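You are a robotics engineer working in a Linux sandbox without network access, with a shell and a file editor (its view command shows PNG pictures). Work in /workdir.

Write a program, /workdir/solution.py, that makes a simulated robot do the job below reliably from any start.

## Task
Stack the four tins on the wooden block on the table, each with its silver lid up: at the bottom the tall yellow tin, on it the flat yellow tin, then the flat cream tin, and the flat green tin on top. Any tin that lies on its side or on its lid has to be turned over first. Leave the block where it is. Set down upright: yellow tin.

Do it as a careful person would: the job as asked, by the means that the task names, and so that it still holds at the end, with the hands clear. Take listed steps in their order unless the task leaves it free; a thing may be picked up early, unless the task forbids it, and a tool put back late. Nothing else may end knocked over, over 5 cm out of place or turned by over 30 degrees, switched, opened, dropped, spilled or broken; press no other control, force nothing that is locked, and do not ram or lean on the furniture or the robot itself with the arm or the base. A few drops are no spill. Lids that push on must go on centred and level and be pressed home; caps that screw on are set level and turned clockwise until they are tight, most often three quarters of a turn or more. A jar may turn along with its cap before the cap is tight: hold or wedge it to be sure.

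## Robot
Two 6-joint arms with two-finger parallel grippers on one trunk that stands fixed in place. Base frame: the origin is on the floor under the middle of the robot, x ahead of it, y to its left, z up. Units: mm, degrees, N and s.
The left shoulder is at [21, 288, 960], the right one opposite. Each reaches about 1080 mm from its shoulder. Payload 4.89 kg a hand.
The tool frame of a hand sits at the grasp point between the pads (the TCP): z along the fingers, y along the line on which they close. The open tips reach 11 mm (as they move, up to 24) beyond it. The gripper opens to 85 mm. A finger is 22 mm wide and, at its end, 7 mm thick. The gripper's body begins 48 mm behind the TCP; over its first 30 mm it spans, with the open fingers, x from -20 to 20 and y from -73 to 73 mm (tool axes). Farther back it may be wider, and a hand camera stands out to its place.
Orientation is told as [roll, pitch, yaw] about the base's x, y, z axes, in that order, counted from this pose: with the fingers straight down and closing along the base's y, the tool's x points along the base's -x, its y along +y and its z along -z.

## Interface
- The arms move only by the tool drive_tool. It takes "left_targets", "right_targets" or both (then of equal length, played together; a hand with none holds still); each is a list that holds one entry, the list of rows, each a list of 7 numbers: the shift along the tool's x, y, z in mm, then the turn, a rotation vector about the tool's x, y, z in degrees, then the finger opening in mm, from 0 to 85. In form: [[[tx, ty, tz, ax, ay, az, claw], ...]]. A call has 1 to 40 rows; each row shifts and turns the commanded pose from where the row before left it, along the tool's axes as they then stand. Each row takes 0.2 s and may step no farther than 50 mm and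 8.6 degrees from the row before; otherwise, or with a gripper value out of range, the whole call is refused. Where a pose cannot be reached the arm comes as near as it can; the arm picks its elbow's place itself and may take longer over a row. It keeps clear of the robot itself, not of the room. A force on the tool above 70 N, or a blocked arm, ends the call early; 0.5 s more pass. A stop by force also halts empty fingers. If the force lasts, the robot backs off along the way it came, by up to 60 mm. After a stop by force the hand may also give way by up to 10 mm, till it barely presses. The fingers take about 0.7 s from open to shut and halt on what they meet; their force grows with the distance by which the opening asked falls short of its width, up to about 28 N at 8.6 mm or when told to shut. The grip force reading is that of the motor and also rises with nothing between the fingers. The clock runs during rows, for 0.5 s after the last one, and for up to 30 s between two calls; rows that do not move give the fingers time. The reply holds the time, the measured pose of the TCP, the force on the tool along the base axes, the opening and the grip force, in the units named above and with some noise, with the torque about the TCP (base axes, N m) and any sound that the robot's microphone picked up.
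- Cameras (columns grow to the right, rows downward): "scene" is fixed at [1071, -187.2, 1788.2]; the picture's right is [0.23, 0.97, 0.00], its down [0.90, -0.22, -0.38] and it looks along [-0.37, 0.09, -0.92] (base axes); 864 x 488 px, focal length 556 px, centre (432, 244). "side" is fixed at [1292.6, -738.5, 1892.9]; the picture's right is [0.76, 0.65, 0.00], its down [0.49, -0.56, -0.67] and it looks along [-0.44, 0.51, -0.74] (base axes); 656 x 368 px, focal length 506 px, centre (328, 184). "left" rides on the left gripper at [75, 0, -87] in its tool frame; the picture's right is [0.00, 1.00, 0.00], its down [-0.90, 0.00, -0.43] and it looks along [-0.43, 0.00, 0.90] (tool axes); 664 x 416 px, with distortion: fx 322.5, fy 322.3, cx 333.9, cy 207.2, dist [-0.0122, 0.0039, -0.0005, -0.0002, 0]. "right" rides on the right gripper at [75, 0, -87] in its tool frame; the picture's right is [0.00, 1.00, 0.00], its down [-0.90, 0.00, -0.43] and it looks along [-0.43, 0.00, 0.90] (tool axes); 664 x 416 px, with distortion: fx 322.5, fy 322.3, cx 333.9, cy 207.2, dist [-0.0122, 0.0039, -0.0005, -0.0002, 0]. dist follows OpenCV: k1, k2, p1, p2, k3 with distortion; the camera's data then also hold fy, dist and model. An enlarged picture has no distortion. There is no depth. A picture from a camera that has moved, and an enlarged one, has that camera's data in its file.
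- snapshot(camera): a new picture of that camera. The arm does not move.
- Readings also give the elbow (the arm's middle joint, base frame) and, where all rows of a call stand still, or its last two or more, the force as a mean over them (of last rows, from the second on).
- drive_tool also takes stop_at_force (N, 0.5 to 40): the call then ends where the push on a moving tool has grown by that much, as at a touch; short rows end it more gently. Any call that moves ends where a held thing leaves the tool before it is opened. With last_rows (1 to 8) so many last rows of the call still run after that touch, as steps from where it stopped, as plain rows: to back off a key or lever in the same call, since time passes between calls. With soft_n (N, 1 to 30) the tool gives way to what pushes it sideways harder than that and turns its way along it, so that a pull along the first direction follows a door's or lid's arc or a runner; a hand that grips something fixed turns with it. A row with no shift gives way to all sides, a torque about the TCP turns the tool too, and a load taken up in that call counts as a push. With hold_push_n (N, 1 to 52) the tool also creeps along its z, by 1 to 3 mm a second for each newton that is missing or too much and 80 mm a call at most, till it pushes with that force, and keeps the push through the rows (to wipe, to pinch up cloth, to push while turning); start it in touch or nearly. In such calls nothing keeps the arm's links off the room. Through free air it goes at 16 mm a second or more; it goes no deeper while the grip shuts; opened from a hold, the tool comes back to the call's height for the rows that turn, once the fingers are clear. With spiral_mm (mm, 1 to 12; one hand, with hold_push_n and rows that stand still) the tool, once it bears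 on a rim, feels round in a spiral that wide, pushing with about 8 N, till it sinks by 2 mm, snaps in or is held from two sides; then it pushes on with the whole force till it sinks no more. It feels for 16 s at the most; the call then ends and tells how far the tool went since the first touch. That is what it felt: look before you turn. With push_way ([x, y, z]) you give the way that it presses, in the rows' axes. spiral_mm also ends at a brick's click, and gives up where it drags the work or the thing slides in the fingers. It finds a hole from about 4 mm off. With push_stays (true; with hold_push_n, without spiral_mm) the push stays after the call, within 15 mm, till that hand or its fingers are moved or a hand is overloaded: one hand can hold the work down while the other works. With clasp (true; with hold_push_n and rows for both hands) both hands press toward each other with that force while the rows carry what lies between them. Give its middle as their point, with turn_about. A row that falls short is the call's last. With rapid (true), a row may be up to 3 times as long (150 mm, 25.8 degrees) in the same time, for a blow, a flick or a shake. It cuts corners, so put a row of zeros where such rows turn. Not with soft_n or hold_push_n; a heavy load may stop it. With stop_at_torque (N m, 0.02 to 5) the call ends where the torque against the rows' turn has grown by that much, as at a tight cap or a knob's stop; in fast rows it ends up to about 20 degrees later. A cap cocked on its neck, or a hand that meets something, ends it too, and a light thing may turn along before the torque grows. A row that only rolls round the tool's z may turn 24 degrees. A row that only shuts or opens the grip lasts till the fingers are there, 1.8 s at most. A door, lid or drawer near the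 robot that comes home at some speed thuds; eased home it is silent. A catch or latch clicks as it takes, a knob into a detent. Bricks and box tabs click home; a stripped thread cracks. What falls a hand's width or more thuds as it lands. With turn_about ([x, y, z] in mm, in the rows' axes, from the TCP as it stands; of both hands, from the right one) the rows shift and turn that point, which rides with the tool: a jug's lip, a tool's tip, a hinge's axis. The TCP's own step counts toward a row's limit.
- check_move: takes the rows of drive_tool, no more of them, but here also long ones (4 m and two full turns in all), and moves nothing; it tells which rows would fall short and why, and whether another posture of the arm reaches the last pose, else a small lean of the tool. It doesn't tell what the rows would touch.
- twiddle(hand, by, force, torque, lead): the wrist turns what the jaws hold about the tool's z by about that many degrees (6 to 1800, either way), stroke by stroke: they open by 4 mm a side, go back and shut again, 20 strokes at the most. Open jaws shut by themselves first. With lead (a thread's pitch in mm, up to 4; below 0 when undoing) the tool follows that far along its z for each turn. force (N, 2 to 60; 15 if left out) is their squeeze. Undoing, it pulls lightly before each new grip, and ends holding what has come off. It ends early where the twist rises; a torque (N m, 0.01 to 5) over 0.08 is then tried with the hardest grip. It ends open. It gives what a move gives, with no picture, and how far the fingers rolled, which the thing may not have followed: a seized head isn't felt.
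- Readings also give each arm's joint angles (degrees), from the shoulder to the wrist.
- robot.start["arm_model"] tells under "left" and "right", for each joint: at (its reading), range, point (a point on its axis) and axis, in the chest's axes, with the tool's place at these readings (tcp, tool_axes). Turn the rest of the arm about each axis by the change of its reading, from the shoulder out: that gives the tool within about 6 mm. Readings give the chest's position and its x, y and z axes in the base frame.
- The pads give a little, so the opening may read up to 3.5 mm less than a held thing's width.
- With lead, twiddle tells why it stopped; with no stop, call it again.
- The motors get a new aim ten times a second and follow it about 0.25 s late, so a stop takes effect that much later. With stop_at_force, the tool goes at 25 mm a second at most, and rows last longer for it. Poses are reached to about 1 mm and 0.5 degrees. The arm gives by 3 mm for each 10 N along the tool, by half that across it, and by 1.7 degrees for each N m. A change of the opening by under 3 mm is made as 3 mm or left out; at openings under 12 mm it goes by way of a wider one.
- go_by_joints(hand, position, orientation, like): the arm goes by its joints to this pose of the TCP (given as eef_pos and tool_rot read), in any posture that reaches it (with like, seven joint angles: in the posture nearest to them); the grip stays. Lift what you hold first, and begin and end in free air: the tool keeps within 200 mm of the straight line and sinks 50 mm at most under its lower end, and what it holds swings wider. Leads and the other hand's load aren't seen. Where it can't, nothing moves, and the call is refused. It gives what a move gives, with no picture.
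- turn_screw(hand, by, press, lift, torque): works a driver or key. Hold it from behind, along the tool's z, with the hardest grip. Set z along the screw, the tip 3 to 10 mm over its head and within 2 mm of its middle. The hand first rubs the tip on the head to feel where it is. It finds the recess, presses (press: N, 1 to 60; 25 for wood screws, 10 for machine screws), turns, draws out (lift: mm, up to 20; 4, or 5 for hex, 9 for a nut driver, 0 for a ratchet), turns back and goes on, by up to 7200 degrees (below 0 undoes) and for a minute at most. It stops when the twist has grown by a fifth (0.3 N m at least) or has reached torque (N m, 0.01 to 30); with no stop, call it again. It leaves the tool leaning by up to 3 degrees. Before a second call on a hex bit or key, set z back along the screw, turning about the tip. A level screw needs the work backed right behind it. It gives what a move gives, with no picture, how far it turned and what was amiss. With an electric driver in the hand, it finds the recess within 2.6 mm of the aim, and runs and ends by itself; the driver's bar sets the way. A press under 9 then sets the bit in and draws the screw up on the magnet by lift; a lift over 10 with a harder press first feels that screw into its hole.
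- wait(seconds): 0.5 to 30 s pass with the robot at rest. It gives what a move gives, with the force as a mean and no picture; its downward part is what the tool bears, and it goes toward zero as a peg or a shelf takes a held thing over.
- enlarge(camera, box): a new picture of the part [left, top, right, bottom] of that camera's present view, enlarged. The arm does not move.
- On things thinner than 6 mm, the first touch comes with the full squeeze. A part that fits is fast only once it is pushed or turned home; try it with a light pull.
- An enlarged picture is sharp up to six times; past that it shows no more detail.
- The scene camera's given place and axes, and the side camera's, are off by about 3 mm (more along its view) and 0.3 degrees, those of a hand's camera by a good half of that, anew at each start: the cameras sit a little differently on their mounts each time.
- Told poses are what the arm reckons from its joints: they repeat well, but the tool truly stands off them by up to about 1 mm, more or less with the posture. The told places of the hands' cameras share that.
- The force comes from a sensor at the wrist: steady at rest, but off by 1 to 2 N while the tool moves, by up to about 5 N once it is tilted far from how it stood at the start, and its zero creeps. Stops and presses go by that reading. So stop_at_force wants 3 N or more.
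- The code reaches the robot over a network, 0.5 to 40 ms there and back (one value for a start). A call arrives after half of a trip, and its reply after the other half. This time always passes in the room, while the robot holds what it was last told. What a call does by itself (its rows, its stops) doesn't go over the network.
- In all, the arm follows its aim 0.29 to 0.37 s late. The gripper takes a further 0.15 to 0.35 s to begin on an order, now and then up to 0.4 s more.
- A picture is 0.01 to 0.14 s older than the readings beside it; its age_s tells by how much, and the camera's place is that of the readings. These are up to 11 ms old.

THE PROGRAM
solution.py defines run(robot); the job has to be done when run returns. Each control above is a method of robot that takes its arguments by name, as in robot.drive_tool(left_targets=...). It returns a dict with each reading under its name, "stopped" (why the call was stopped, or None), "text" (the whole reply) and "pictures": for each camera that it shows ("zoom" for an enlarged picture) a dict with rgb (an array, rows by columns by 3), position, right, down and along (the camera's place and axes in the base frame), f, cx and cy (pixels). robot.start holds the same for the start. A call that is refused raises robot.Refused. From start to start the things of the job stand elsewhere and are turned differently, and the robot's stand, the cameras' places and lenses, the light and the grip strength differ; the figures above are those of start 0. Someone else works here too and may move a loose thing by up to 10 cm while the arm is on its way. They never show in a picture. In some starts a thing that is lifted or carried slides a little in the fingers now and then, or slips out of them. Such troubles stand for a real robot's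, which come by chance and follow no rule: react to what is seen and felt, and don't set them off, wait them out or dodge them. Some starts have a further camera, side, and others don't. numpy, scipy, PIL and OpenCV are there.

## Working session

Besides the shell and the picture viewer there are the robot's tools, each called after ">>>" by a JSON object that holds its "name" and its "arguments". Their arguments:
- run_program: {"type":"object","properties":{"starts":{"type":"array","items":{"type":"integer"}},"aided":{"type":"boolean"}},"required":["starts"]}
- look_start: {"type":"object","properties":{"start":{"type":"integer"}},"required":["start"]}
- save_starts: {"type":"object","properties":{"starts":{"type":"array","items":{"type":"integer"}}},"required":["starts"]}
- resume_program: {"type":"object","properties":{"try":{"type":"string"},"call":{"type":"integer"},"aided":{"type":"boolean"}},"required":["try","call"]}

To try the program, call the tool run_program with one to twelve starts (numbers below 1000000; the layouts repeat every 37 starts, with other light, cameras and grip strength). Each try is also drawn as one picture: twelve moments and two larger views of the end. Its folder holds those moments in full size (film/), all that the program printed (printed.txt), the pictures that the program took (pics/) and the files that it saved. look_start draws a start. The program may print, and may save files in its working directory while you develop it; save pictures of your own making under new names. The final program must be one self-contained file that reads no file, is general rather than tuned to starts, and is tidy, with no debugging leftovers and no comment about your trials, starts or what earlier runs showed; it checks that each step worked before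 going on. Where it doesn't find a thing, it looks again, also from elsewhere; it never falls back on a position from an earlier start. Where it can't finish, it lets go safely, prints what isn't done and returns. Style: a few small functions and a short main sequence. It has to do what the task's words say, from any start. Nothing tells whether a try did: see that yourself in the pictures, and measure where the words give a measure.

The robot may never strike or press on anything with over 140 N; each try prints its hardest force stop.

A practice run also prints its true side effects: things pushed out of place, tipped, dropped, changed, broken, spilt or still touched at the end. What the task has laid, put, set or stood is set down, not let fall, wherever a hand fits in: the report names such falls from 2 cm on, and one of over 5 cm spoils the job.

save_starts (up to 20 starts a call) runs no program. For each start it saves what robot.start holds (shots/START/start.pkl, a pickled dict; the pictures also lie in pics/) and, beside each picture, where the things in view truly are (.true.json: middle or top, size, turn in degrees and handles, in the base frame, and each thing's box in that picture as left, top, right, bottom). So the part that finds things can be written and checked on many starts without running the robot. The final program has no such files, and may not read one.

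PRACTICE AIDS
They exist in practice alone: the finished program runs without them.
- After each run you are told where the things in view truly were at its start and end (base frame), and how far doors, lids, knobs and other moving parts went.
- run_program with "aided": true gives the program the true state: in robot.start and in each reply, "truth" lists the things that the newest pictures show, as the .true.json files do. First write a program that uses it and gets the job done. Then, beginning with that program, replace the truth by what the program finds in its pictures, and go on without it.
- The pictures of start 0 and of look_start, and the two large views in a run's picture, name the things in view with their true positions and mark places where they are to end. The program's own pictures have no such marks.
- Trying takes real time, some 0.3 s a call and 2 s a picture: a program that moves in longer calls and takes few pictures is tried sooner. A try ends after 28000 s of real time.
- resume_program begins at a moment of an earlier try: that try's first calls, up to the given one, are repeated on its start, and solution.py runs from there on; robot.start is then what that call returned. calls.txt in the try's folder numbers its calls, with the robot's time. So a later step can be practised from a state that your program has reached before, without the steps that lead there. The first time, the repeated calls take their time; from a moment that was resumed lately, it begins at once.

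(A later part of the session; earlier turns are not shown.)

View /workdir/v/a.png

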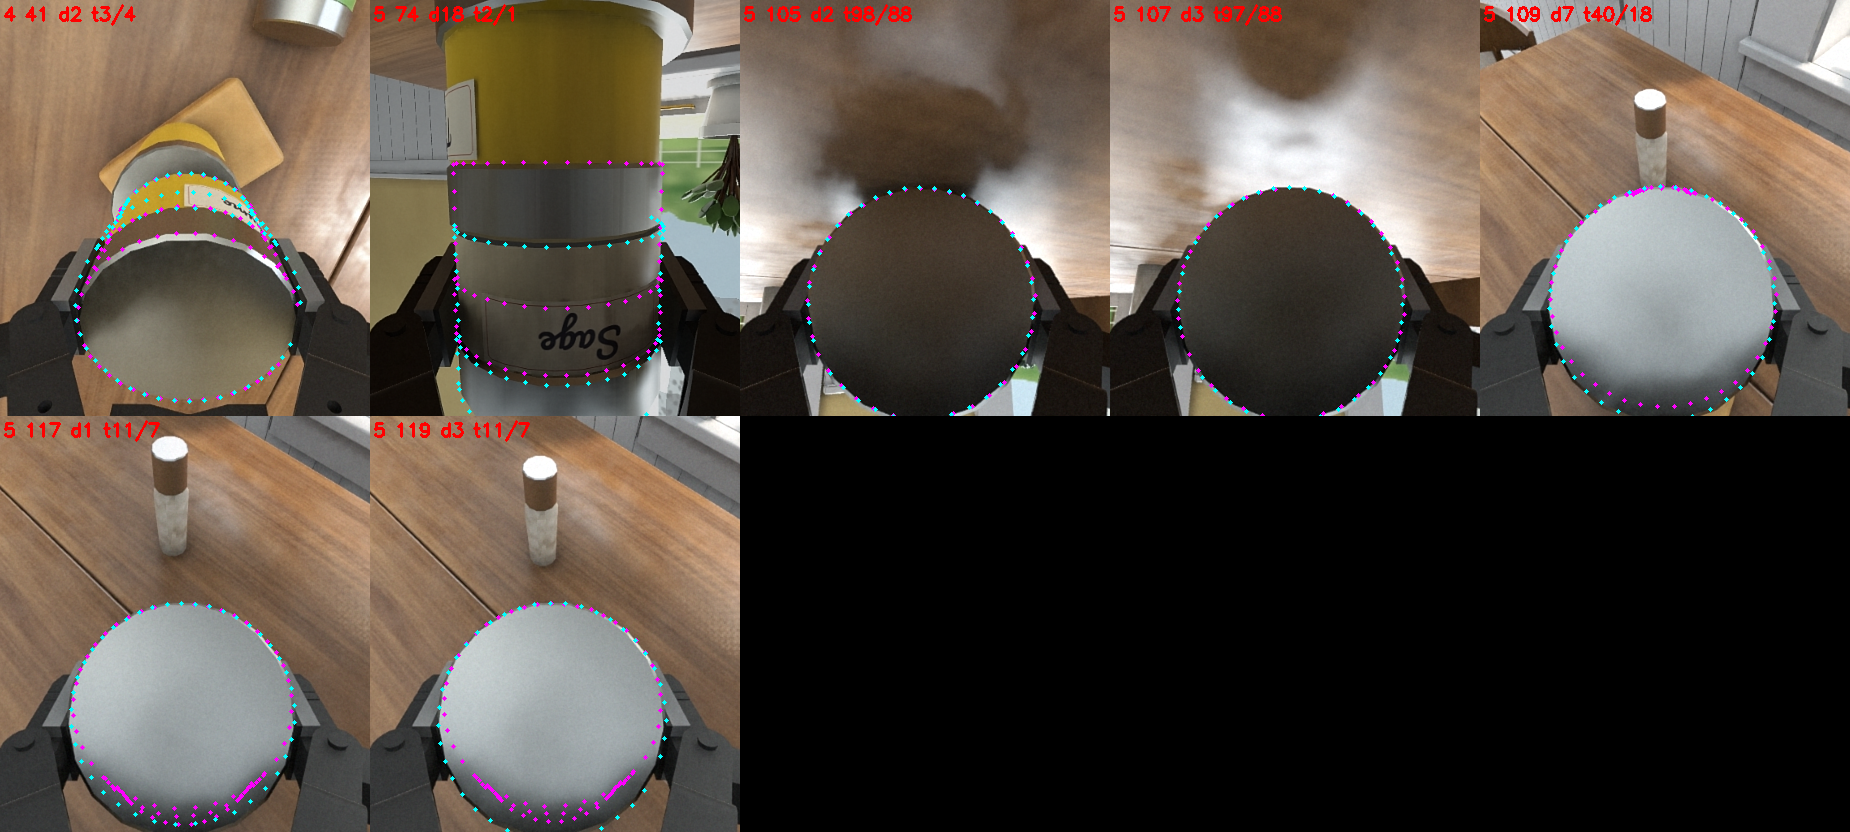

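```bash
cd /workdir && ls && cat src/a_geom.py src/b_arm.py
```

```text
bh.py
bh2.py
bh3.py
bh4.py
brief.py
build.py
core.py
data.py
dev.py
kin.py
lg.py
mont.py
o1-s.txt
o1.txt
o2.txt
pics
runs
shots
solution.py
src
src_v1
st.py
start0
summ.py
summ.txt
t1.py
t2.py
t3.py
t4.py
t5.py
t6.py
t7.py
t8.py
t9.py
tp.py
tv.py
v
"""Stack four tins on the wooden block, each with its lid up.

Every round looks at the table, picks the next tin and sets it on the stack or, where
no grip suits both ends of that move, on a free spot from which it is taken anew.
Units: mm, degrees, N, in the base frame.
"""
from collections import namedtuple
from functools import cache

import cv2
import numpy as np
from scipy import ndimage
from scipy.optimize import differential_evolution
from scipy.spatial.transform import Rotation

# ---------------------------------------------------------------- things and poses

Shape = namedtuple("Shape", "length width corner height lid colour")
Pose = namedtuple("Pose", "at axes")  # a thing's middle; its z axis points to the lid

SHAPES = {
    "block": Shape(140, 80, 5, 40, 0, "tan"),
    "tall yellow tin": Shape(72, 72, 36, 100, 17, "yellow"),
    "flat yellow tin": Shape(66, 66, 33, 50, 17, "yellow"),
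    "flat cream tin": Shape(66, 66, 33, 50, 17, "cream"),
    "flat green tin": Shape(66, 66, 33, 50, 17, "green"),
    "shaker": Shape(44, 44, 22, 160, 48, "cream"),
}
TINS = ["tall yellow tin", "flat yellow tin", "flat cream tin", "flat green tin"]  # bottom to top
TABLE = 760.0
UP = np.array([0.0, 0.0, 1.0])


class Trouble(Exception):
    """A step did not work as planned."""


def norm(v):
    return np.linalg.norm(v, axis=-1)


def unit(v):
    return v / np.maximum(norm(v), 1e-9)[..., None]


def grid(*ranges):
    return np.stack(np.meshgrid(*ranges, indexing="ij"), -1).reshape(-1, len(ranges)).astype(float)


def turn(axis, degrees):
    """Rotation matrices about the x, y or z axis, for an array of angles."""
    i, j = {"x": (1, 2), "y": (2, 0), "z": (0, 1)}[axis]
    angle = np.radians(degrees)
    matrix = np.zeros(np.shape(angle) + (3, 3)) + np.eye(3)
    matrix[..., i, i] = matrix[..., j, j] = np.cos(angle)
    matrix[..., j, i], matrix[..., i, j] = np.sin(angle), -np.sin(angle)
    return matrix


def spun(degrees):
    """Rotation matrices from rotation vectors."""
    return Rotation.from_rotvec(degrees, degrees=True).as_matrix()


def angle_between(a, b):
    return np.degrees(np.arccos(np.clip(((a * b).sum((-1, -2)) - 1) / 2, -1, 1)))


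def placed(pose, points):
    """Points given in a pose's frame (or in each of many), in the base frame."""
    return pose.at[..., None, :] + points @ np.swapaxes(pose.axes, -1, -2)


def compose(outer, inner):
    return Pose(placed(outer, inner.at[..., None, :])[..., 0, :], outer.axes @ inner.axes)


def invert(pose):
    return Pose(-pose.at @ pose.axes, pose.axes.T)


def one_of(poses, index):
    return Pose(poses.at[index], poses.axes[index])


def raised(pose, by):
    return Pose(pose.at + by * UP, pose.axes)


def backed(tool, by):
    return Pose(tool.at - by * tool.axes[..., 2], tool.axes)


def distance(name, pose, points):
    """Signed distance of points from a thing's surface."""
    shape = SHAPES[name]
    x, y, z = np.moveaxis(np.abs((points - pose.at) @ pose.axes), -1, 0)
    side = np.hypot(np.maximum(x - shape.length / 2 + shape.corner, 0),
                    np.maximum(y - shape.width / 2 + shape.corner, 0)) - shape.corner
    end = z - shape.height / 2
    return np.hypot(np.maximum(side, 0), np.maximum(end, 0)) + np.minimum(np.maximum(side, end), 0)


def half_height(name, axes):
    shape, upness = SHAPES[name], min(abs(axes[2, 2]), 1)
    return shape.height / 2 * upness + shape.width / 2 * np.sqrt(1 - upness ** 2)


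def top(name, pose):
    return pose.at[2] + half_height(name, pose.axes)


def bottom(name, pose):
    return pose.at[2] - half_height(name, pose.axes)


def resting(name, place, level, axes):
    """The pose of a thing that rests on a surface at that level."""
    return Pose(np.array([place[0], place[1], level + half_height(name, axes)]), axes)


def stances(name, step):
    """The ways a thing may rest, lying ones at every so many degrees."""
    if name == "block":
        return list(turn("z", np.arange(0, 180, step / 2)))
    if name not in TINS:
        return [np.eye(3)]
    return [np.eye(3), turn("x", 180), *(turn("z", np.arange(0, 360, step)) @ turn("y", 90))]


def differ(a, b, shift, degrees):
    return norm(a.at - b.at) > shift or a.axes[:, 2] @ b.axes[:, 2] < np.cos(np.radians(degrees))


def without(world, *names):
    return {name: pose for name, pose in world.items() if name not in names}


# ---------------------------------------------------------------- the arms

SIDES = {"left": 1, "right": -1}
DOWN = np.diag([-1.0, 1.0, -1.0])
UPPER_ARM, FOREARM, OFFSET, WRIST, TOOL, OPEN = 425, 392, 134, 100, 242, 85
LOWEST = np.array([-100, -70, 13, -40, 30, -170])  # the joints' ranges that plans keep to
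HIGHEST = np.array([100, 100, 150, 250, 150, 170])


def links(hand, joints):
    """The tool's pose, and points along the forearm and the wrist."""
    side, (pan, shoulder, elbow, pitch, swing, roll) = SIDES[hand], np.moveaxis(joints, -1, 0)
    base = turn("z", -side * pan)
    upper, fore, wrist = (base @ turn("y", a) for a in (shoulder, shoulder + elbow, shoulder + elbow - pitch))
    axes = wrist @ turn("x", side * (swing - 90)) @ turn("z", side * roll) @ DOWN
    points = [[60, 420 * side, 960] + UPPER_ARM * upper[..., 2] + FOREARM * share * fore[..., 2]
              for share in np.linspace(0, 1, 7)]
    points += [points[-1] - side * OFFSET * share * base[..., 1] for share in (0.5, 1)]
    points += [points[-1] + WRIST * share * wrist[..., 0] for share in (-0.25, 0.5, 1)]
    return Pose(points[-1] + TOOL * axes[..., 2], axes), np.stack(points, -2)


def joints_for(hand, tool):
    """The joint angles that give a tool pose, or that stretch the arm toward it."""
    side = SIDES[hand]
    x, y, z = np.moveaxis(tool.at - TOOL * tool.axes[..., 2] - [60, 420 * side, 960], -1, 0)
    reach = np.sqrt(np.maximum(x * x + y * y - OFFSET ** 2, 0))
    pan = np.degrees(np.arctan2(y, x) + side * np.arctan2(OFFSET, reach))
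    rest = turn("z", -pan) @ tool.axes @ DOWN
    tilt, roll = np.arctan2(rest[..., 0, 2], rest[..., 2, 2]), np.arctan2(rest[..., 1, 0], rest[..., 1, 1])
    swing = np.pi / 2 - side * np.arcsin(np.clip(rest[..., 1, 2], -1, 1))
    out, up = reach - WRIST * np.cos(tilt), z + WRIST * np.sin(tilt)
    stretch = (out ** 2 + up ** 2 - UPPER_ARM ** 2 - FOREARM ** 2) / (2 * UPPER_ARM * FOREARM)
    elbow = np.arccos(np.clip(stretch, -1, 0.98))
    shoulder = np.arctan2(out, up) - np.arctan2(FOREARM * np.sin(elbow), UPPER_ARM + FOREARM * np.cos(elbow))
    return np.stack([-side * pan, *np.degrees([shoulder, elbow, shoulder + elbow - tilt, swing, side * roll])], -1)


def arm_balls(hand, joints, gap=OPEN, load=()):
    """Balls (x, y, z, radius) that cover the arm, the gripper and points that ride with it."""
    finger = [(x, gap / 2 + 6, z, 7) for x in (-6, 6) for z in (-20, -5, 10)]
    finger += [(0, gap / 2 + 10, -36, 18), (0, gap / 2 + 14, -60, 24), (0, 24, -72, 26), (0, 45, -88, 26)]
    body = [(0, 0, -115, 46), (0, 0, -160, 50), (0, 0, -200, 52), (0, 0, -270, 56),
            (82, 0, -102, 28), (-42, 0, -106, 30)]
    riders = np.array(finger + [(x, -y, z, r) for x, y, z, r in finger] + body + [(*p, 2) for p in load])
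    tool, points = links(hand, joints)
    centres = np.concatenate([points, placed(tool, riders[:, :3])], -2)
    radii = np.r_[[58] * points.shape[-2], riders[:, 3]]
    return np.concatenate([centres, np.broadcast_to(radii[:, None], centres[..., :1].shape)], -1)


def clearance(balls, world):
    """How far balls stay from the things, the table and the chairs at its ends."""
    room = balls[..., 2] - TABLE - 150 * (np.abs(balls[..., 1]) > 500)
    for name, pose in world.items():
        near = norm(balls[..., :3] - pose.at) < 180
        room[near] = np.minimum(room[near], distance(name, pose, balls[near][:, :3]))
    return (room - balls[..., 3]).min(-1)


def slack(joints):
    return np.minimum(joints - LOWEST, HIGHEST - joints).min(-1)


def path_to(hand, start, end, world, gap, load=()):
    """Tool poses along a short, low curve that keeps clear of everything."""
    ends = np.array([joints_for(hand, start), joints_for(hand, end)])
    rooms = clearance(arm_balls(hand, ends, gap, load), world)

    def curve(bends, count):
        t = np.linspace(0, 1, count)[:, None]
        at = start.at + t * t * (3 - 2 * t) * (end.at - start.at)
        at = at + 3 * t * (1 - t) * ((1 - t) * bends[..., None, :3] + t * bends[..., None, 3:])
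        axes = links(hand, ends[0] + t * t * (3 - 2 * t) * (ends[1] - ends[0]))[0].axes
        return at, joints_for(hand, Pose(at, axes))

    def cost(bends):
        at, joints = curve(bends.T, 32)
        wanted = np.minimum(rooms[0] + norm(at - start.at) / 4, rooms[1] + norm(at - end.at) / 4)
        lack = np.minimum(wanted, 35 if len(load) else 60) - clearance(arm_balls(hand, joints, gap, load), world)
        return (norm(np.diff(at, axis=1)).sum(1) + at[..., 2].mean(1)
                + 30 * np.maximum(lack.max(1), 0) + 50 * np.maximum(-slack(joints).min(1), 0))

    bounds = [(-300, 300), (-300, 300), (-50, 400)] * 2
    bends = differential_evolution(cost, bounds, x0=np.zeros(6), popsize=8, maxiter=14, tol=0, seed=0,
                                   polish=False, vectorized=True, updating="deferred").x
    joints = curve(bends, 300)[1]
    room = clearance(arm_balls(hand, joints, gap, load), world).min()
    if room < min(rooms.min() - 3, 8) or slack(joints).min() < min(slack(ends).min(), 0) - 4:
        raise Trouble("there is no clear way for the arm")
    return links(hand, joints)[0]
```

```bash
cd /workdir && cat src/c_vision.py
```

```text
# ---------------------------------------------------------------- seeing

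# Brightness, warmth (red over blue) and tint (green over both) as logarithms:
# their mean, their mean where the picture burns out, and their spread.
COLOURS = {
    "wood": ((0.0, 0.21, 0.0), (0.45, 0.17, -0.02), (0.45, 0.08, 0.04)),
    "silver": ((0.3, 0.0, 0.03), (0.6, 0.0, 0.02), (0.45, 0.04, 0.04)),
    "cream": ((0.45, 0.08, 0.09), (0.7, 0.03, 0.05), (0.35, 0.05, 0.04)),
    "tan": ((0.2, 0.29, 0.19), (0.55, 0.2, 0.23), (0.35, 0.06, 0.06)),
    "yellow": ((-0.15, 0.58, 0.8), (0.3, 0.45, 0.7), (0.5, 0.17, 0.28)),
    "green": ((0.1, 0.11, 0.68), (0.5, 0.12, 0.55), (0.5, 0.09, 0.2)),
}
# How much each of those colours speaks for or against a kind of surface.
VOTES = {
    "tan": (-0.7, -0.7, -0.3, 1, -0.5, -1),
    "yellow": (-1, -0.3, 0, -0.2, 1, -1),
    "green": (-1, -0.3, 0, -0.7, -1, 1),
    "cream": (-0.7, 0.3, 1, -0.3, -1, -1),
    "metal mirroring the room": (-0.7, 1, 0.1, -1, -1, -1),
    "metal mirroring the table": (0.2, 0.1, -0.5, -0.3, -1, -1),
}
SEARCH_X, SEARCH_Y = np.arange(500, 1400, 10), np.arange(-850, 850, 10)
FOUND = 0.3  # share of the possible evidence from which a thing counts as seen
Fit = namedtuple("Fit", "pose evidence possible")


class View:
    """A picture as maps of edge direction and of colour classes, with its camera."""

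    def __init__(self, picture, balls, world, balance=None):
        self.eye, self.balls, self.size = np.array(picture["position"], float), balls, picture["rgb"].shape[1::-1]
        lens = np.array([[picture["f"], 0, picture["cx"]],
                         [0, picture.get("fy", picture["f"]), picture["cy"]], [0, 0, 1]])
        self.matrix = lens @ [picture["right"], picture["down"], picture["along"]]
        rgb = np.float32(picture["rgb"])
        if picture.get("dist") is not None:
            rgb = cv2.undistort(rgb, lens, np.array(picture["dist"], float))
        logs = np.log(cv2.GaussianBlur(rgb, (0, 0), 1) + 8)
        tones = logs @ np.float32([[1 / 3, 0.5, -1], [1 / 3, 0, 2], [1 / 3, -0.5, -1]])
        burnt = np.clip((np.exp(logs.max(-1, keepdims=True)) - 235) / 25, 0, 1)
        self.balance = self.table_balance(tones, world, balance)
        self.maps = np.dstack([edge_maps(tones), colour_maps(tones - self.balance, burnt)])

    def project(self, points):
        seen = (points - self.eye) @ self.matrix.T
        return seen[..., :2] / np.maximum(seen[..., 2:], 1e-3)

    def sample(self, image, points):
        pixels = np.float32(np.clip(self.project(points), -9, 9999))
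        return cv2.remap(image, pixels, None, cv2.INTER_LINEAR)

    def table_balance(self, tones, world, last):
        """The picture's exposure and colour cast, judged by the table's wood where it shows."""
        rays = grid(*(np.arange(4, size, 10) for size in self.size), [1]) @ np.linalg.inv(self.matrix).T
        points = self.eye + rays * (TABLE - self.eye[2]) / np.minimum(rays[:, 2:], -1e-3)
        points = points[(np.abs(points[:, :2] - [900, 0]) < [220, 420]).all(1)]
        if len(points) < 150 or (seen := self.sees(points, world)).sum() < 100:
            return np.float32([4.7, 0, 0]) if last is None else last
        return np.float32(np.median(self.sample(tones, points[None, seen])[0], axis=0) - COLOURS["wood"][0])

    def sees(self, points, world):
        """Which points are in the picture and hidden neither by a thing nor by the robot."""
        pixels = self.project(points)
        free = ((pixels > 0) & (pixels < self.size)).all(-1)
        rays, reach = unit(points - self.eye), norm(points - self.eye)
        balls = self.balls[:, :3] - self.eye
        along = rays @ balls.T
        hit = (norm(balls) ** 2 - along ** 2 < self.balls[:, 3] ** 2) & (along < reach[:, None])
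        free &= ~(hit & (along > 35)).any(-1)
        for name, pose in world.items():
            along = np.minimum(rays @ (pose.at - self.eye), reach)
            if norm(self.eye + along[:, None] * rays - pose.at).min() < 90:
                steps = np.minimum(along + np.arange(-60, 61, 10)[:, None], reach - 4)
                free &= distance(name, pose, self.eye + steps[..., None] * rays).min(0) > 0
        return free


def edge_maps(tones):
    """Edge strength (0 to 1) times the cosine and the sine of twice the edge's direction."""
    dx, dy = (cv2.Sobel(tones, -1, *order) * np.float32([1, 2, 1]) / 2.5 for order in ((1, 0), (0, 1)))
    doubled = np.dstack([(dy * dy - dx * dx).sum(-1), -2 * (dx * dy).sum(-1)])
    strength = np.sqrt(norm(doubled))[..., None]
    nearby = cv2.dilate(strength, np.ones((5, 5)))[..., None]
    return doubled / (strength * (nearby + 0.15) + 1e-9)


def colour_maps(tones, burnt):
    """How likely each pixel is to be of each colour."""
    odds = []
    for mean, bright, spread in np.float32(list(COLOURS.values())):
        misfit = (((tones - mean - burnt * (bright - mean)) / spread) ** 2).sum(-1)
        odds.append((1 + misfit / 8) ** -5.5 / spread.prod())
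    return np.dstack(odds) / (sum(odds)[..., None] + 0.3)


def table_margins(views):
    """For each cell of the search grid, how far it lies inside the table top."""
    cells = grid(SEARCH_X, SEARCH_Y, [TABLE])
    seen = np.array([view.sees(cells, {}) for view in views])
    wood = np.array([view.sample(view.maps[..., 2], cells[None])[0] for view in views])
    mask = ((wood * seen).sum(0) > 0.6 * seen.sum(0)).reshape(len(SEARCH_X), -1)
    parts, _ = ndimage.label(ndimage.binary_opening(ndimage.binary_fill_holes(mask), iterations=6))
    sizes = np.bincount(parts.ravel(), parts.ravel() > 0)
    large = cv2.findNonZero(np.uint8(sizes[parts] >= sizes.max() / 10))
    hull = cv2.fillConvexPoly(np.zeros(mask.shape, np.uint8), cv2.convexHull(large), 1)
    return 10 * ndimage.distance_transform_edt(hull).ravel()


@cache
def skin(name, step=5.0):
    """A thing's outline at even steps, the normals there, and points on its end face."""
    shape = SHAPES[name]
    around = turn("z", np.arange(1, 362, 2))[..., 0]
    straight = np.array([shape.length / 2 - shape.corner, shape.width / 2 - shape.corner, 0])
    dense = np.sign(around) * straight + (shape.corner - 0.4) * around
    run = np.r_[0, np.cumsum(norm(np.diff(dense, axis=0)))]
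    ring = np.stack([np.interp(np.arange(0, run[-1], step), run, c) for c in dense.T], -1)
    normals = unit(np.cross(np.roll(ring, -1, 0) - np.roll(ring, 1, 0), UP))
    face = grid(np.arange(-70, 71, 2 * step), np.arange(-70, 71, 2 * step), [0])
    return ring, normals, face[distance(name, Pose(np.zeros(3), np.eye(3)), face) < -3]


def expected_edges(name, eye, step=5.0):
    """Points and directions of the rims and sides seen from an eye in the thing's frame."""
    shape, (ring, normals, _) = SHAPES[name], skin(name)
    half, facing = shape.height / 2, ((eye - ring) * normals).sum(-1) > 0
    waist = ring - 0.8 * (name in TINS) * normals
    rims = [(ring + (half - 0.5) * UP, facing | (eye[2] > half)), (waist - half * UP, facing | (eye[2] < -half)),
            (ring + (half - shape.lid) * UP, facing & (shape.lid > 0))]
    points = [rim[seen] for rim, seen in rims]
    ways = [np.cross(UP, normals[seen]) for _, seen in rims]
    levels = np.arange(step / 2 - half, half, step)[:, None]
    for flank in np.flatnonzero(facing & ~(np.roll(facing, 1) & np.roll(facing, -1))):
        points.append(np.where(levels > half - shape.lid, ring[flank], waist[flank]) + levels * UP)
        ways.append(0 * levels + UP)
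    return np.vstack(points), step * np.vstack(ways)


def expected_faces(name, eye, step=10.0):
    """Points of the faces seen from an eye in the thing's frame, with normals and areas."""
    half, (ring, normals, face) = SHAPES[name].height / 2, skin(name)
    levels = np.arange(half - 4.2, -half, -8.4)
    points = np.vstack([ring[::2] + z * UP for z in levels] + [face + half * UP, face - half * UP])
    normals = np.vstack([normals[::2]] * len(levels) + [0 * face + UP, 0 * face - UP])
    areas = step ** 2 * (unit(eye - points) * normals).sum(-1)
    return points[areas > 0], normals[areas > 0], areas[areas > 0]


def marks(view, name, pose, world):
    """What a view should show of a thing: points, each with weights for the view's maps."""
    shape, eye = SHAPES[name], (view.eye - pose.at) @ pose.axes
    edges, ways = expected_edges(name, eye)
    lengths = norm(np.cross(ways, unit(eye - edges)))
    u, v = unit(view.project(placed(pose, edges + ways)) - view.project(placed(pose, edges - ways))).T
    faces, normals, areas = expected_faces(name, eye)
    rays = unit(faces - eye)
    rising = (rays - 2 * (rays * normals).sum(-1, keepdims=True) * normals) @ pose.axes[2] > 0
    metal = np.where(rising[:, None], VOTES["metal mirroring the room"], VOTES["metal mirroring the table"])
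    votes = np.where(faces[:, 2:] > shape.height / 2 - shape.lid, metal, VOTES[shape.colour])
    weights = np.zeros((len(edges) + len(faces), 2 + len(COLOURS)), np.float32)
    weights[:len(edges), :2] = lengths[:, None] * np.c_[u * u - v * v, 2 * u * v]
    weights[len(edges):, 2:] = areas[:, None] * votes * min(norm(eye) / 450, 1) / 15
    points = placed(pose, np.vstack([edges, faces]))
    seen = view.sees(points, without(world, name))
    return points[seen], weights[seen]


def evidence(view, points, weights):
    """How well each of many placings of the marks agrees with the picture."""
    if len(weights) == 0:
        return np.zeros(len(points))
    return view.sample(view.maps, points).reshape(len(points), -1) @ weights.ravel()


def refine(view, name, pose, world, play, frame=np.eye(3), rounds=(1, 0.3)):
    """The best pose in one view, within a play of shifts and turns along the frame's axes."""
    free = np.flatnonzero(play)
    for share in rounds:
        points, weights = marks(view, name, pose, world)

        def moved(values):
            change = np.zeros((len(values), 6))
            change[:, free] = values * np.array(play)[free] * share
            return Pose(pose.at + change[:, :3] @ frame.T, spun(change[:, 3:] @ frame.T))

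        def misfit(values):
            return -evidence(view, placed(moved(values.T), points - pose.at), weights)

        best = differential_evolution(misfit, [(-1, 1)] * len(free), x0=np.zeros(len(free)), popsize=20,
                                      maxiter=5 * len(free), tol=0, seed=0, polish=False,
                                      vectorized=True, updating="deferred")
        at, spin = moved(best.x[None])
        pose = Pose(at[0], spin[0] @ pose.axes)
    return Fit(pose, -best.fun, norm(weights[:, :2]).sum() + weights[:, 2:].max(1, initial=0).sum())


def quality(fit):
    return fit.evidence / (fit.possible + 60)


def has_heading(name, pose):
    return name == "block" or abs(pose.axes[2, 2]) < 0.7


def confirm(views, name, pose, world, play=14):
    """Fit a resting thing near a pose in each view, and average those that show it well."""
    fits = [refine(view, name, pose, world, (play, play, 0, 0, 0, play * has_heading(name, pose)))
            for view in views]
    trust = np.array([max(fit.evidence, 1e-3) * quality(fit) * unit(view.eye - pose.at)[2]
                      / norm(view.eye - pose.at) for view, fit in zip(views, fits)]) ** 2 + 1e-18
    at = np.average([fit.pose.at for fit in fits], axis=0, weights=trust)
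    axes = Rotation.from_matrix([fit.pose.axes for fit in fits]).mean(trust).as_matrix()
    return Fit(Pose(at, axes), sum(fit.evidence for fit in fits), sum(fit.possible for fit in fits))


def weigh(views, name, pose, world):
    """Confirm a thing, less the evidence that it takes from neighbours by hiding them."""
    fit, rest = confirm(views, name, pose, world), without(world, name)
    lost = sum(confirm(views, other, there, rest).evidence
               - confirm(views, other, there, {**rest, name: fit.pose}).evidence
               for other, there in rest.items() if norm(there.at[:2] - pose.at[:2]) < 60)
    return fit._replace(evidence=fit.evidence - max(lost, 0))


def follow_slide(view, name, pose, world, frame):
    """The pose of a tin between pads that close along the frame's y; it may have slid or swung."""
    guesses = [Pose(pose.at - drop * UP, spun(angle * frame[:, 1]) @ pose.axes)
               for drop, angle in grid([0, 18], [-18, -6, 6, 18])]
    fits = [refine(view, name, guess, world, (22, 0, 22, 0, 8, 0), frame, (1, 0.5)) for guess in guesses]
    best = refine(view, name, max(fits, key=lambda fit: fit.evidence).pose, world, (3, 1, 3, 0, 3, 0), frame)
    same = refine(view, name, pose, world, (1, 1, 1, 0, 1, 0), frame, (1,))
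    return best.pose if best.evidence > 1.15 * max(same.evidence, 0) + 10 else pose


def likely_sites(views, name, world, margins, count=6):
    """Places and levels to try: where the thing's colours stand out, and on top of others."""
    shape, heat = SHAPES[name], 0
    cells = grid(SEARCH_X, SEARCH_Y, [TABLE + shape.height / 2])
    mix = np.float32([0, 0] + [(c == shape.colour) + 0.3 * (c == "silver" and shape.lid > 0) for c in COLOURS])
    for view in views:
        maps = view.sample(view.maps, cells.reshape(len(SEARCH_X), -1, 3))
        shown = maps @ mix * view.sees(cells, world).reshape(len(SEARCH_X), -1)
        contrast = np.maximum(ndimage.gaussian_filter(shown, 2) - ndimage.gaussian_filter(shown, 6), 0)
        heat = heat + np.sqrt(contrast) * ndimage.gaussian_filter(maps[..., 2], 8)
    peaks = np.flatnonzero((heat == ndimage.maximum_filter(heat, 5)).ravel() & (margins > 20))
    sites = [(cells[i], TABLE) for i in peaks[np.argsort(-heat.flat[peaks])[:count]]]
    if name in TINS:
        sites += [(pose.at, top(other, pose)) for other, pose in without(world, "shaker").items()
                  if abs(pose.axes[2, 2]) > 0.9]
    return sites


def overlaps(name, pose, world):
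    core = placed(pose, np.vstack([skin(name)[0] * 0.6, np.zeros(3)]))
    return any(distance(other, there, core).min() < 0 for other, there in without(world, name).items())


def search(views, name, world, margins):
    """The best fit of a thing anywhere on the table or on the things already known."""
    span = np.arange(-36, 37, 4)
    shifts, guesses = grid(span, span, [0]), []
    for place, level in likely_sites(views, name, world, margins):
        for axes in stances(name, 20):
            pose, total = resting(name, place, level, axes), 0
            for view in views:
                points, weights = marks(view, name, pose, world)
                scores = evidence(view, points[::2] + shifts[:, None], weights[::2]).reshape(len(span), -1)
                total = total + scores + ndimage.maximum_filter(scores, 5)
            pose = Pose(pose.at + shifts[total.argmax()], axes)
            if not overlaps(name, pose, world):
                guesses.append((total.max(), pose))
    tried = []
    for _, pose in sorted(guesses, key=lambda guess: -guess[0]):
        near = [other for other in tried if norm(pose.at - other.at) < 30]
        if len(tried) < 6 and len(near) < 2 and all(np.trace(pose.axes.T @ other.axes) < 2.4 for other in near):
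            tried.append(pose)
    fits = [weigh(views, name, pose, world) for pose in tried]
    return max(fits, key=lambda fit: fit.evidence * abs(quality(fit)), default=Fit(None, 0, 0))
```

```bash
cd /workdir && cat src/d_plan.py src/e_rig.py
```

```text
# ---------------------------------------------------------------- planning

STANDOFF = 90  # from this far the hand looks at a tin and goes in
SPINS = Pose(np.zeros(3), turn("z", np.arange(0, 360, 15))[:, None])


def grips(name):
    """Tool poses in a tin's frame: across it, from the lid round to the bottom, or by its faces."""
    height, angles = SHAPES[name].height, np.arange(-180, 180, 15)
    levels = (height / 2 - 19) * np.clip(2 * np.cos(np.radians(angles)), -1, 1)
    by_faces = turn("x", [90, -90] if height < OPEN else [])
    return Pose(np.r_[levels, [0] * len(by_faces)][:, None] * UP, np.vstack([turn("y", angles) @ DOWN, by_faces]))


def lift(name, pose, world):
    """How far a tin has to rise to be free of its neighbours."""
    near = [top(other, there) for other, there in world.items() if distance(other, there, pose.at) < 65]
    return 30 + max([0] + [level - bottom(name, pose) for level in near])


def efforts(hand, name, pose, holds, world):
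    """For each hold on a tin in this pose: the least effort, and the tool's pose that has it."""
    tools = compose(pose, compose(SPINS, holds))
    stations = [tools, backed(tools, STANDOFF / 2), backed(tools, STANDOFF), raised(tools, lift(name, pose, world))]
    joints = np.stack([joints_for(hand, station) for station in stations])
    play = slack(joints).min(0)
    able = (play > 0) & (np.ptp(joints[..., 5], axis=0) < 45) & (tools.axes[..., 2, 2] < 0.3)
    room = np.zeros(able.shape)
    room[able] = clearance(arm_balls(hand, joints[:, able]), world).min(0)
    camera_upness = tools.axes[..., 2, :] @ [-0.43, 0, 0.9]
    effort = (np.maximum(1 - play / 15, 0) ** 2 + 3 * np.maximum(1 - room / 20, 0) ** 2
              + 2 * (1 + tools.axes[..., 2, 2]) ** 2 + 0.5 * (1 + camera_upness) ** 2
              + 4 * tools.axes[..., 2, 1] ** 2 + 0.3 * norm((joints[0, ..., 4:] - [90, 0]) / [50, 200]) ** 2)
    effort = np.where(room > 3, effort, np.inf)
    best = effort.argmin(0), np.arange(effort.shape[1])
    return effort[best], Pose(tools.at[best], tools.axes[best])


def free_poses(name, world, margins):
    """Poses on open parts of the table where a tin can wait."""
    cells = grid(SEARCH_X, SEARCH_Y, [TABLE])
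    room = np.min([margins] + [distance(other, pose, cells) for other, pose in world.items()
                               if bottom(other, pose) < TABLE + 50], axis=0)
    poses = []
    for x, y in grid([760, 860], [-240, -80, 80, 240]):
        score = np.minimum(room, 150) - norm(cells - [x, y, TABLE]) / 2
        if room[score.argmax()] > 90:
            poses += [resting(name, cells[score.argmax()], TABLE, axes) for axes in stances(name, 45)
                      if axes[2, 2] > -0.5]
    return poses


def stops(name, goal, world, margins):
    """Poses where a tin may be set down, the effort still to come from each, and that of each grip."""
    poses = ([] if goal is None else [goal]) + free_poses(name, world, margins)
    table = np.reshape([efforts(hand, name, pose, grips(name), world)[0] for pose in poses for hand in SIDES],
                       (len(poses), len(SIDES), len(grips(name).at)))
    detour = np.array([4.0 + 2 * (pose.axes[2, 2] < 0.5) for pose in poses])
    to_come = detour if goal is None else np.r_[0, np.full(len(poses) - 1, 100.0)]
    for _ in range(3):
        onward = (table + to_come[:, None, None]).min(0, initial=np.inf)
        to_come = np.minimum(to_come, detour + (table + onward).min((1, 2), initial=np.inf))
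    return poses, to_come, onward


def in_place(name, support, world):
    pose, under = world[name], world[support]
    return (pose.axes[2, 2] > 0.98 and abs(bottom(name, pose) - top(support, under)) < 10
            and norm((pose.at - under.at)[:2]) < 12)


def next_move(world):
    """The tin to move and what it goes on (None: out of the way); None when all are stacked."""
    for index, (name, support) in enumerate(zip(TINS, ["block"] + TINS)):
        if name not in world or support not in world:
            raise Trouble(f"the {name if support in world else support} is not to be seen")
        if not in_place(name, support, world):
            perched = [tin for tin in TINS[index + 1:] if tin in world and bottom(tin, world[tin]) > TABLE + 20]
            highest = max(perched + [name], key=lambda tin: bottom(tin, world[tin]))
            return highest, None if perched else support
    return None


def goal_on(name, support, world):
    return support and resting(name, world[support].at, top(support, world[support]), np.eye(3))


# ---------------------------------------------------------------- driving and looking

Held = namedtuple("Held", "hand name pose")  # the tin's pose in the tool's frame
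LOOKOUTS = [(480, 400, 1200, 45, 30), (700, 330, 1230, 75, 15), (560, 200, 1160, 0, 25)]  # x, y, z, yaw, tilt


class Rig:
    """The robot, with what it has last read, what it has seen and what it holds."""

    def __init__(self, robot):
        self.robot, self.readings, self.claws = robot, robot.start, dict.fromkeys(SIDES, OPEN)
        self.world, self.balances, self.margins, self.held = {}, {}, None, None

    def tool(self, hand):
        axes = Rotation.from_euler("xyz", self.readings[f"{hand}_tool_rot"], degrees=True).as_matrix()
        return Pose(np.array(self.readings[f"{hand}_eef_pos"], float), axes @ DOWN)

    def gap(self, hand):
        return self.readings[f"{hand}_finger_gap"]

    def call(self, hand, rows, **guard):
        """Play rows and keep track of a held tin; tells whether the move was stopped."""
        self.readings = self.robot.drive_tool(**{f"{hand}_targets": [np.array(rows, float).tolist()]}, **guard)
        if self.held and self.held.hand == hand:
            name = self.held.name
            self.world[name] = compose(self.tool(hand), self.held.pose)
            if self.gap(hand) < self.claws[hand] + 3:
                self.held, self.world = None, without(self.world, name)
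                raise Trouble(f"the {name} has slipped out of the fingers")
        if any("out of reach" in key for key in self.readings):
            raise Trouble(f"the {hand} hand fell short")
        return bool(self.readings["stopped"])

    def follow(self, hand, poses, **guard):
        """Move through tool poses, one a row; tells whether the move was stopped."""
        now = self.tool(hand)
        at, axes = np.vstack([now.at, poses.at, poses.at[-1]]), np.vstack([[now.axes], poses.axes, poses.axes[-1:]])
        back = np.swapaxes(axes[:-1], 1, 2)
        rows = np.c_[(back @ np.diff(at, axis=0)[..., None])[..., 0],
                     Rotation.from_matrix(back @ axes[1:]).as_rotvec(degrees=True), [self.claws[hand]] * len(back)]
        return any(self.call(hand, rows[first:first + 40], **guard) for first in range(0, len(rows), 40))

    def slide(self, hand, end, step, **guard):
        """Move in a straight line; tells whether the move was stopped."""
        start = self.tool(hand)
        spin = Rotation.from_matrix(end.axes @ start.axes.T).as_rotvec(degrees=True)
        count = int(max(norm(end.at - start.at) / step, norm(spin) / 3)) + 1
        t = np.arange(1, count + 1)[:, None] / count
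        axes = Rotation.from_rotvec(t * spin, degrees=True).as_matrix() @ start.axes
        return self.follow(hand, Pose(start.at + t * (end.at - start.at), axes), **guard)

    def travel(self, hand, end):
        """Go round whatever is in the way, starting and ending gently."""
        world, load, step = self.world, (), 35
        if self.held and self.held.hand == hand:
            world, load, step = without(world, self.held.name), placed(self.held.pose, rims(self.held.name)), 22
        path = path_to(hand, self.tool(hand), end, world, self.gap(hand), load)
        turns = Rotation.from_matrix(np.swapaxes(path.axes[:-1], 1, 2) @ path.axes[1:]).magnitude()
        run = np.cumsum(np.r_[0, np.maximum(norm(np.diff(path.at, axis=0)) / step, np.degrees(turns) / 6)])
        count = int(run[-1]) + 1
        stages = np.convolve(np.r_[0, 0, np.arange(1, count + 1), count, count] / count, [1 / 3] * 3, "valid")
        picks = np.r_[np.searchsorted(run, stages[:-1] * run[-1]), -1]
        if self.follow(hand, Pose(path.at[picks], path.axes[picks])):
            raise Trouble(f"the {hand} arm was stopped on its way")

    def move_fingers(self, hand, *gaps):
        self.claws[hand] = gaps[-1]
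        self.call(hand, [[0] * 6 + [gap] for gap in gaps + gaps[-1:] * 2])

    def view(self, camera):
        picture = self.robot.snapshot(camera=camera)["pictures"][camera]
        balls = np.vstack([arm_balls(hand, joints_for(hand, self.tool(hand)), self.gap(hand)) for hand in SIDES])
        view = View(picture, self.balances.get(camera), balls)
        self.balances[camera] = view.balance
        return view


def rims(name):
    half = SHAPES[name].height / 2
    return np.vstack([skin(name)[0][::3] + level * UP for level in (-half, 0, half)])


def differ(a, b, shift, degrees):
    return norm(a.at - b.at) > shift or a.axes[:, 2] @ b.axes[:, 2] < np.cos(np.radians(degrees))


def park(rig, lookout=LOOKOUTS[0]):
    """Bring both hands out of the way, their cameras facing the table."""
    x, y, z, yaw, tilt = lookout
    for hand, side in SIDES.items():
        pose = Pose(np.array([x, side * y, z], float), turn("z", -side * yaw) @ turn("y", -tilt) @ DOWN)
        if differ(rig.tool(hand), pose, 15, 5):
            rig.travel(hand, pose)


def survey(rig):
    """Bring the known poses up to date with all cameras; gives the things that have moved."""
    views, before = [rig.view(camera) for camera in rig.robot.start["pictures"]], dict(rig.world)
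    if rig.margins is None:
        rig.margins = table_margins(views)
    for name, pose in without(before, rig.held and rig.held.name).items():
        fit = confirm(views, name, pose, before)
        if fit.possible > 100 and (quality(fit) < FOUND + 0.05 or differ(fit.pose, pose, 9, 12)):
            del rig.world[name]
    missing = [name for name in SHAPES if name not in rig.world]
    for name in missing:
        fit = search(views, name, rig.world, rig.margins)
        if quality(fit) > FOUND:
            rig.world[name] = fit.pose
    for name in missing:
        if name in rig.world:
            rig.world[name] = confirm(views, name, rig.world[name], rig.world, 6).pose
    return [name for name in missing if name in rig.world and (name not in before or differ(rig.world[name], before[name], 9, 12))
            or name in before and name not in rig.world]


def look_around(rig):
    """Survey the table, from further places while a tin or the block is missing."""
    for lookout in LOOKOUTS:
        park(rig, lookout)
        survey(rig)
        if all(name in rig.world for name in TINS + ["block"]):
            break
    park(rig)


def look_closely(rig, view, name):
    """Fit a resting thing in a hand's picture; tells whether it was seen well."""
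    pose = rig.world[name]
    fit = refine(view, name, pose, rig.world, (12, 12, 4, 0, 0, 12 * has_heading(name, pose)))
    if quality(fit) > FOUND:
        rig.world[name] = Pose(np.r_[fit.pose.at[:2], pose.at[2]], fit.pose.axes)
    return quality(fit) > FOUND


def check_hold(rig):
    """Measure how the tin sits in the fingers; gives the picture's view."""
    hand, name, pose = rig.held
    view, tool = rig.view(hand), rig.tool(hand)
    fit = refine(view, name, compose(tool, pose), {}, (20, 0, 20, 0, 20, 0), tool.axes, (1, 0.7, 0.3, 0.1))
    if quality(fit) > FOUND - 0.1:
        rig.held, rig.world[name] = Held(hand, name, compose(invert(tool), fit.pose)), fit.pose
    return view
```

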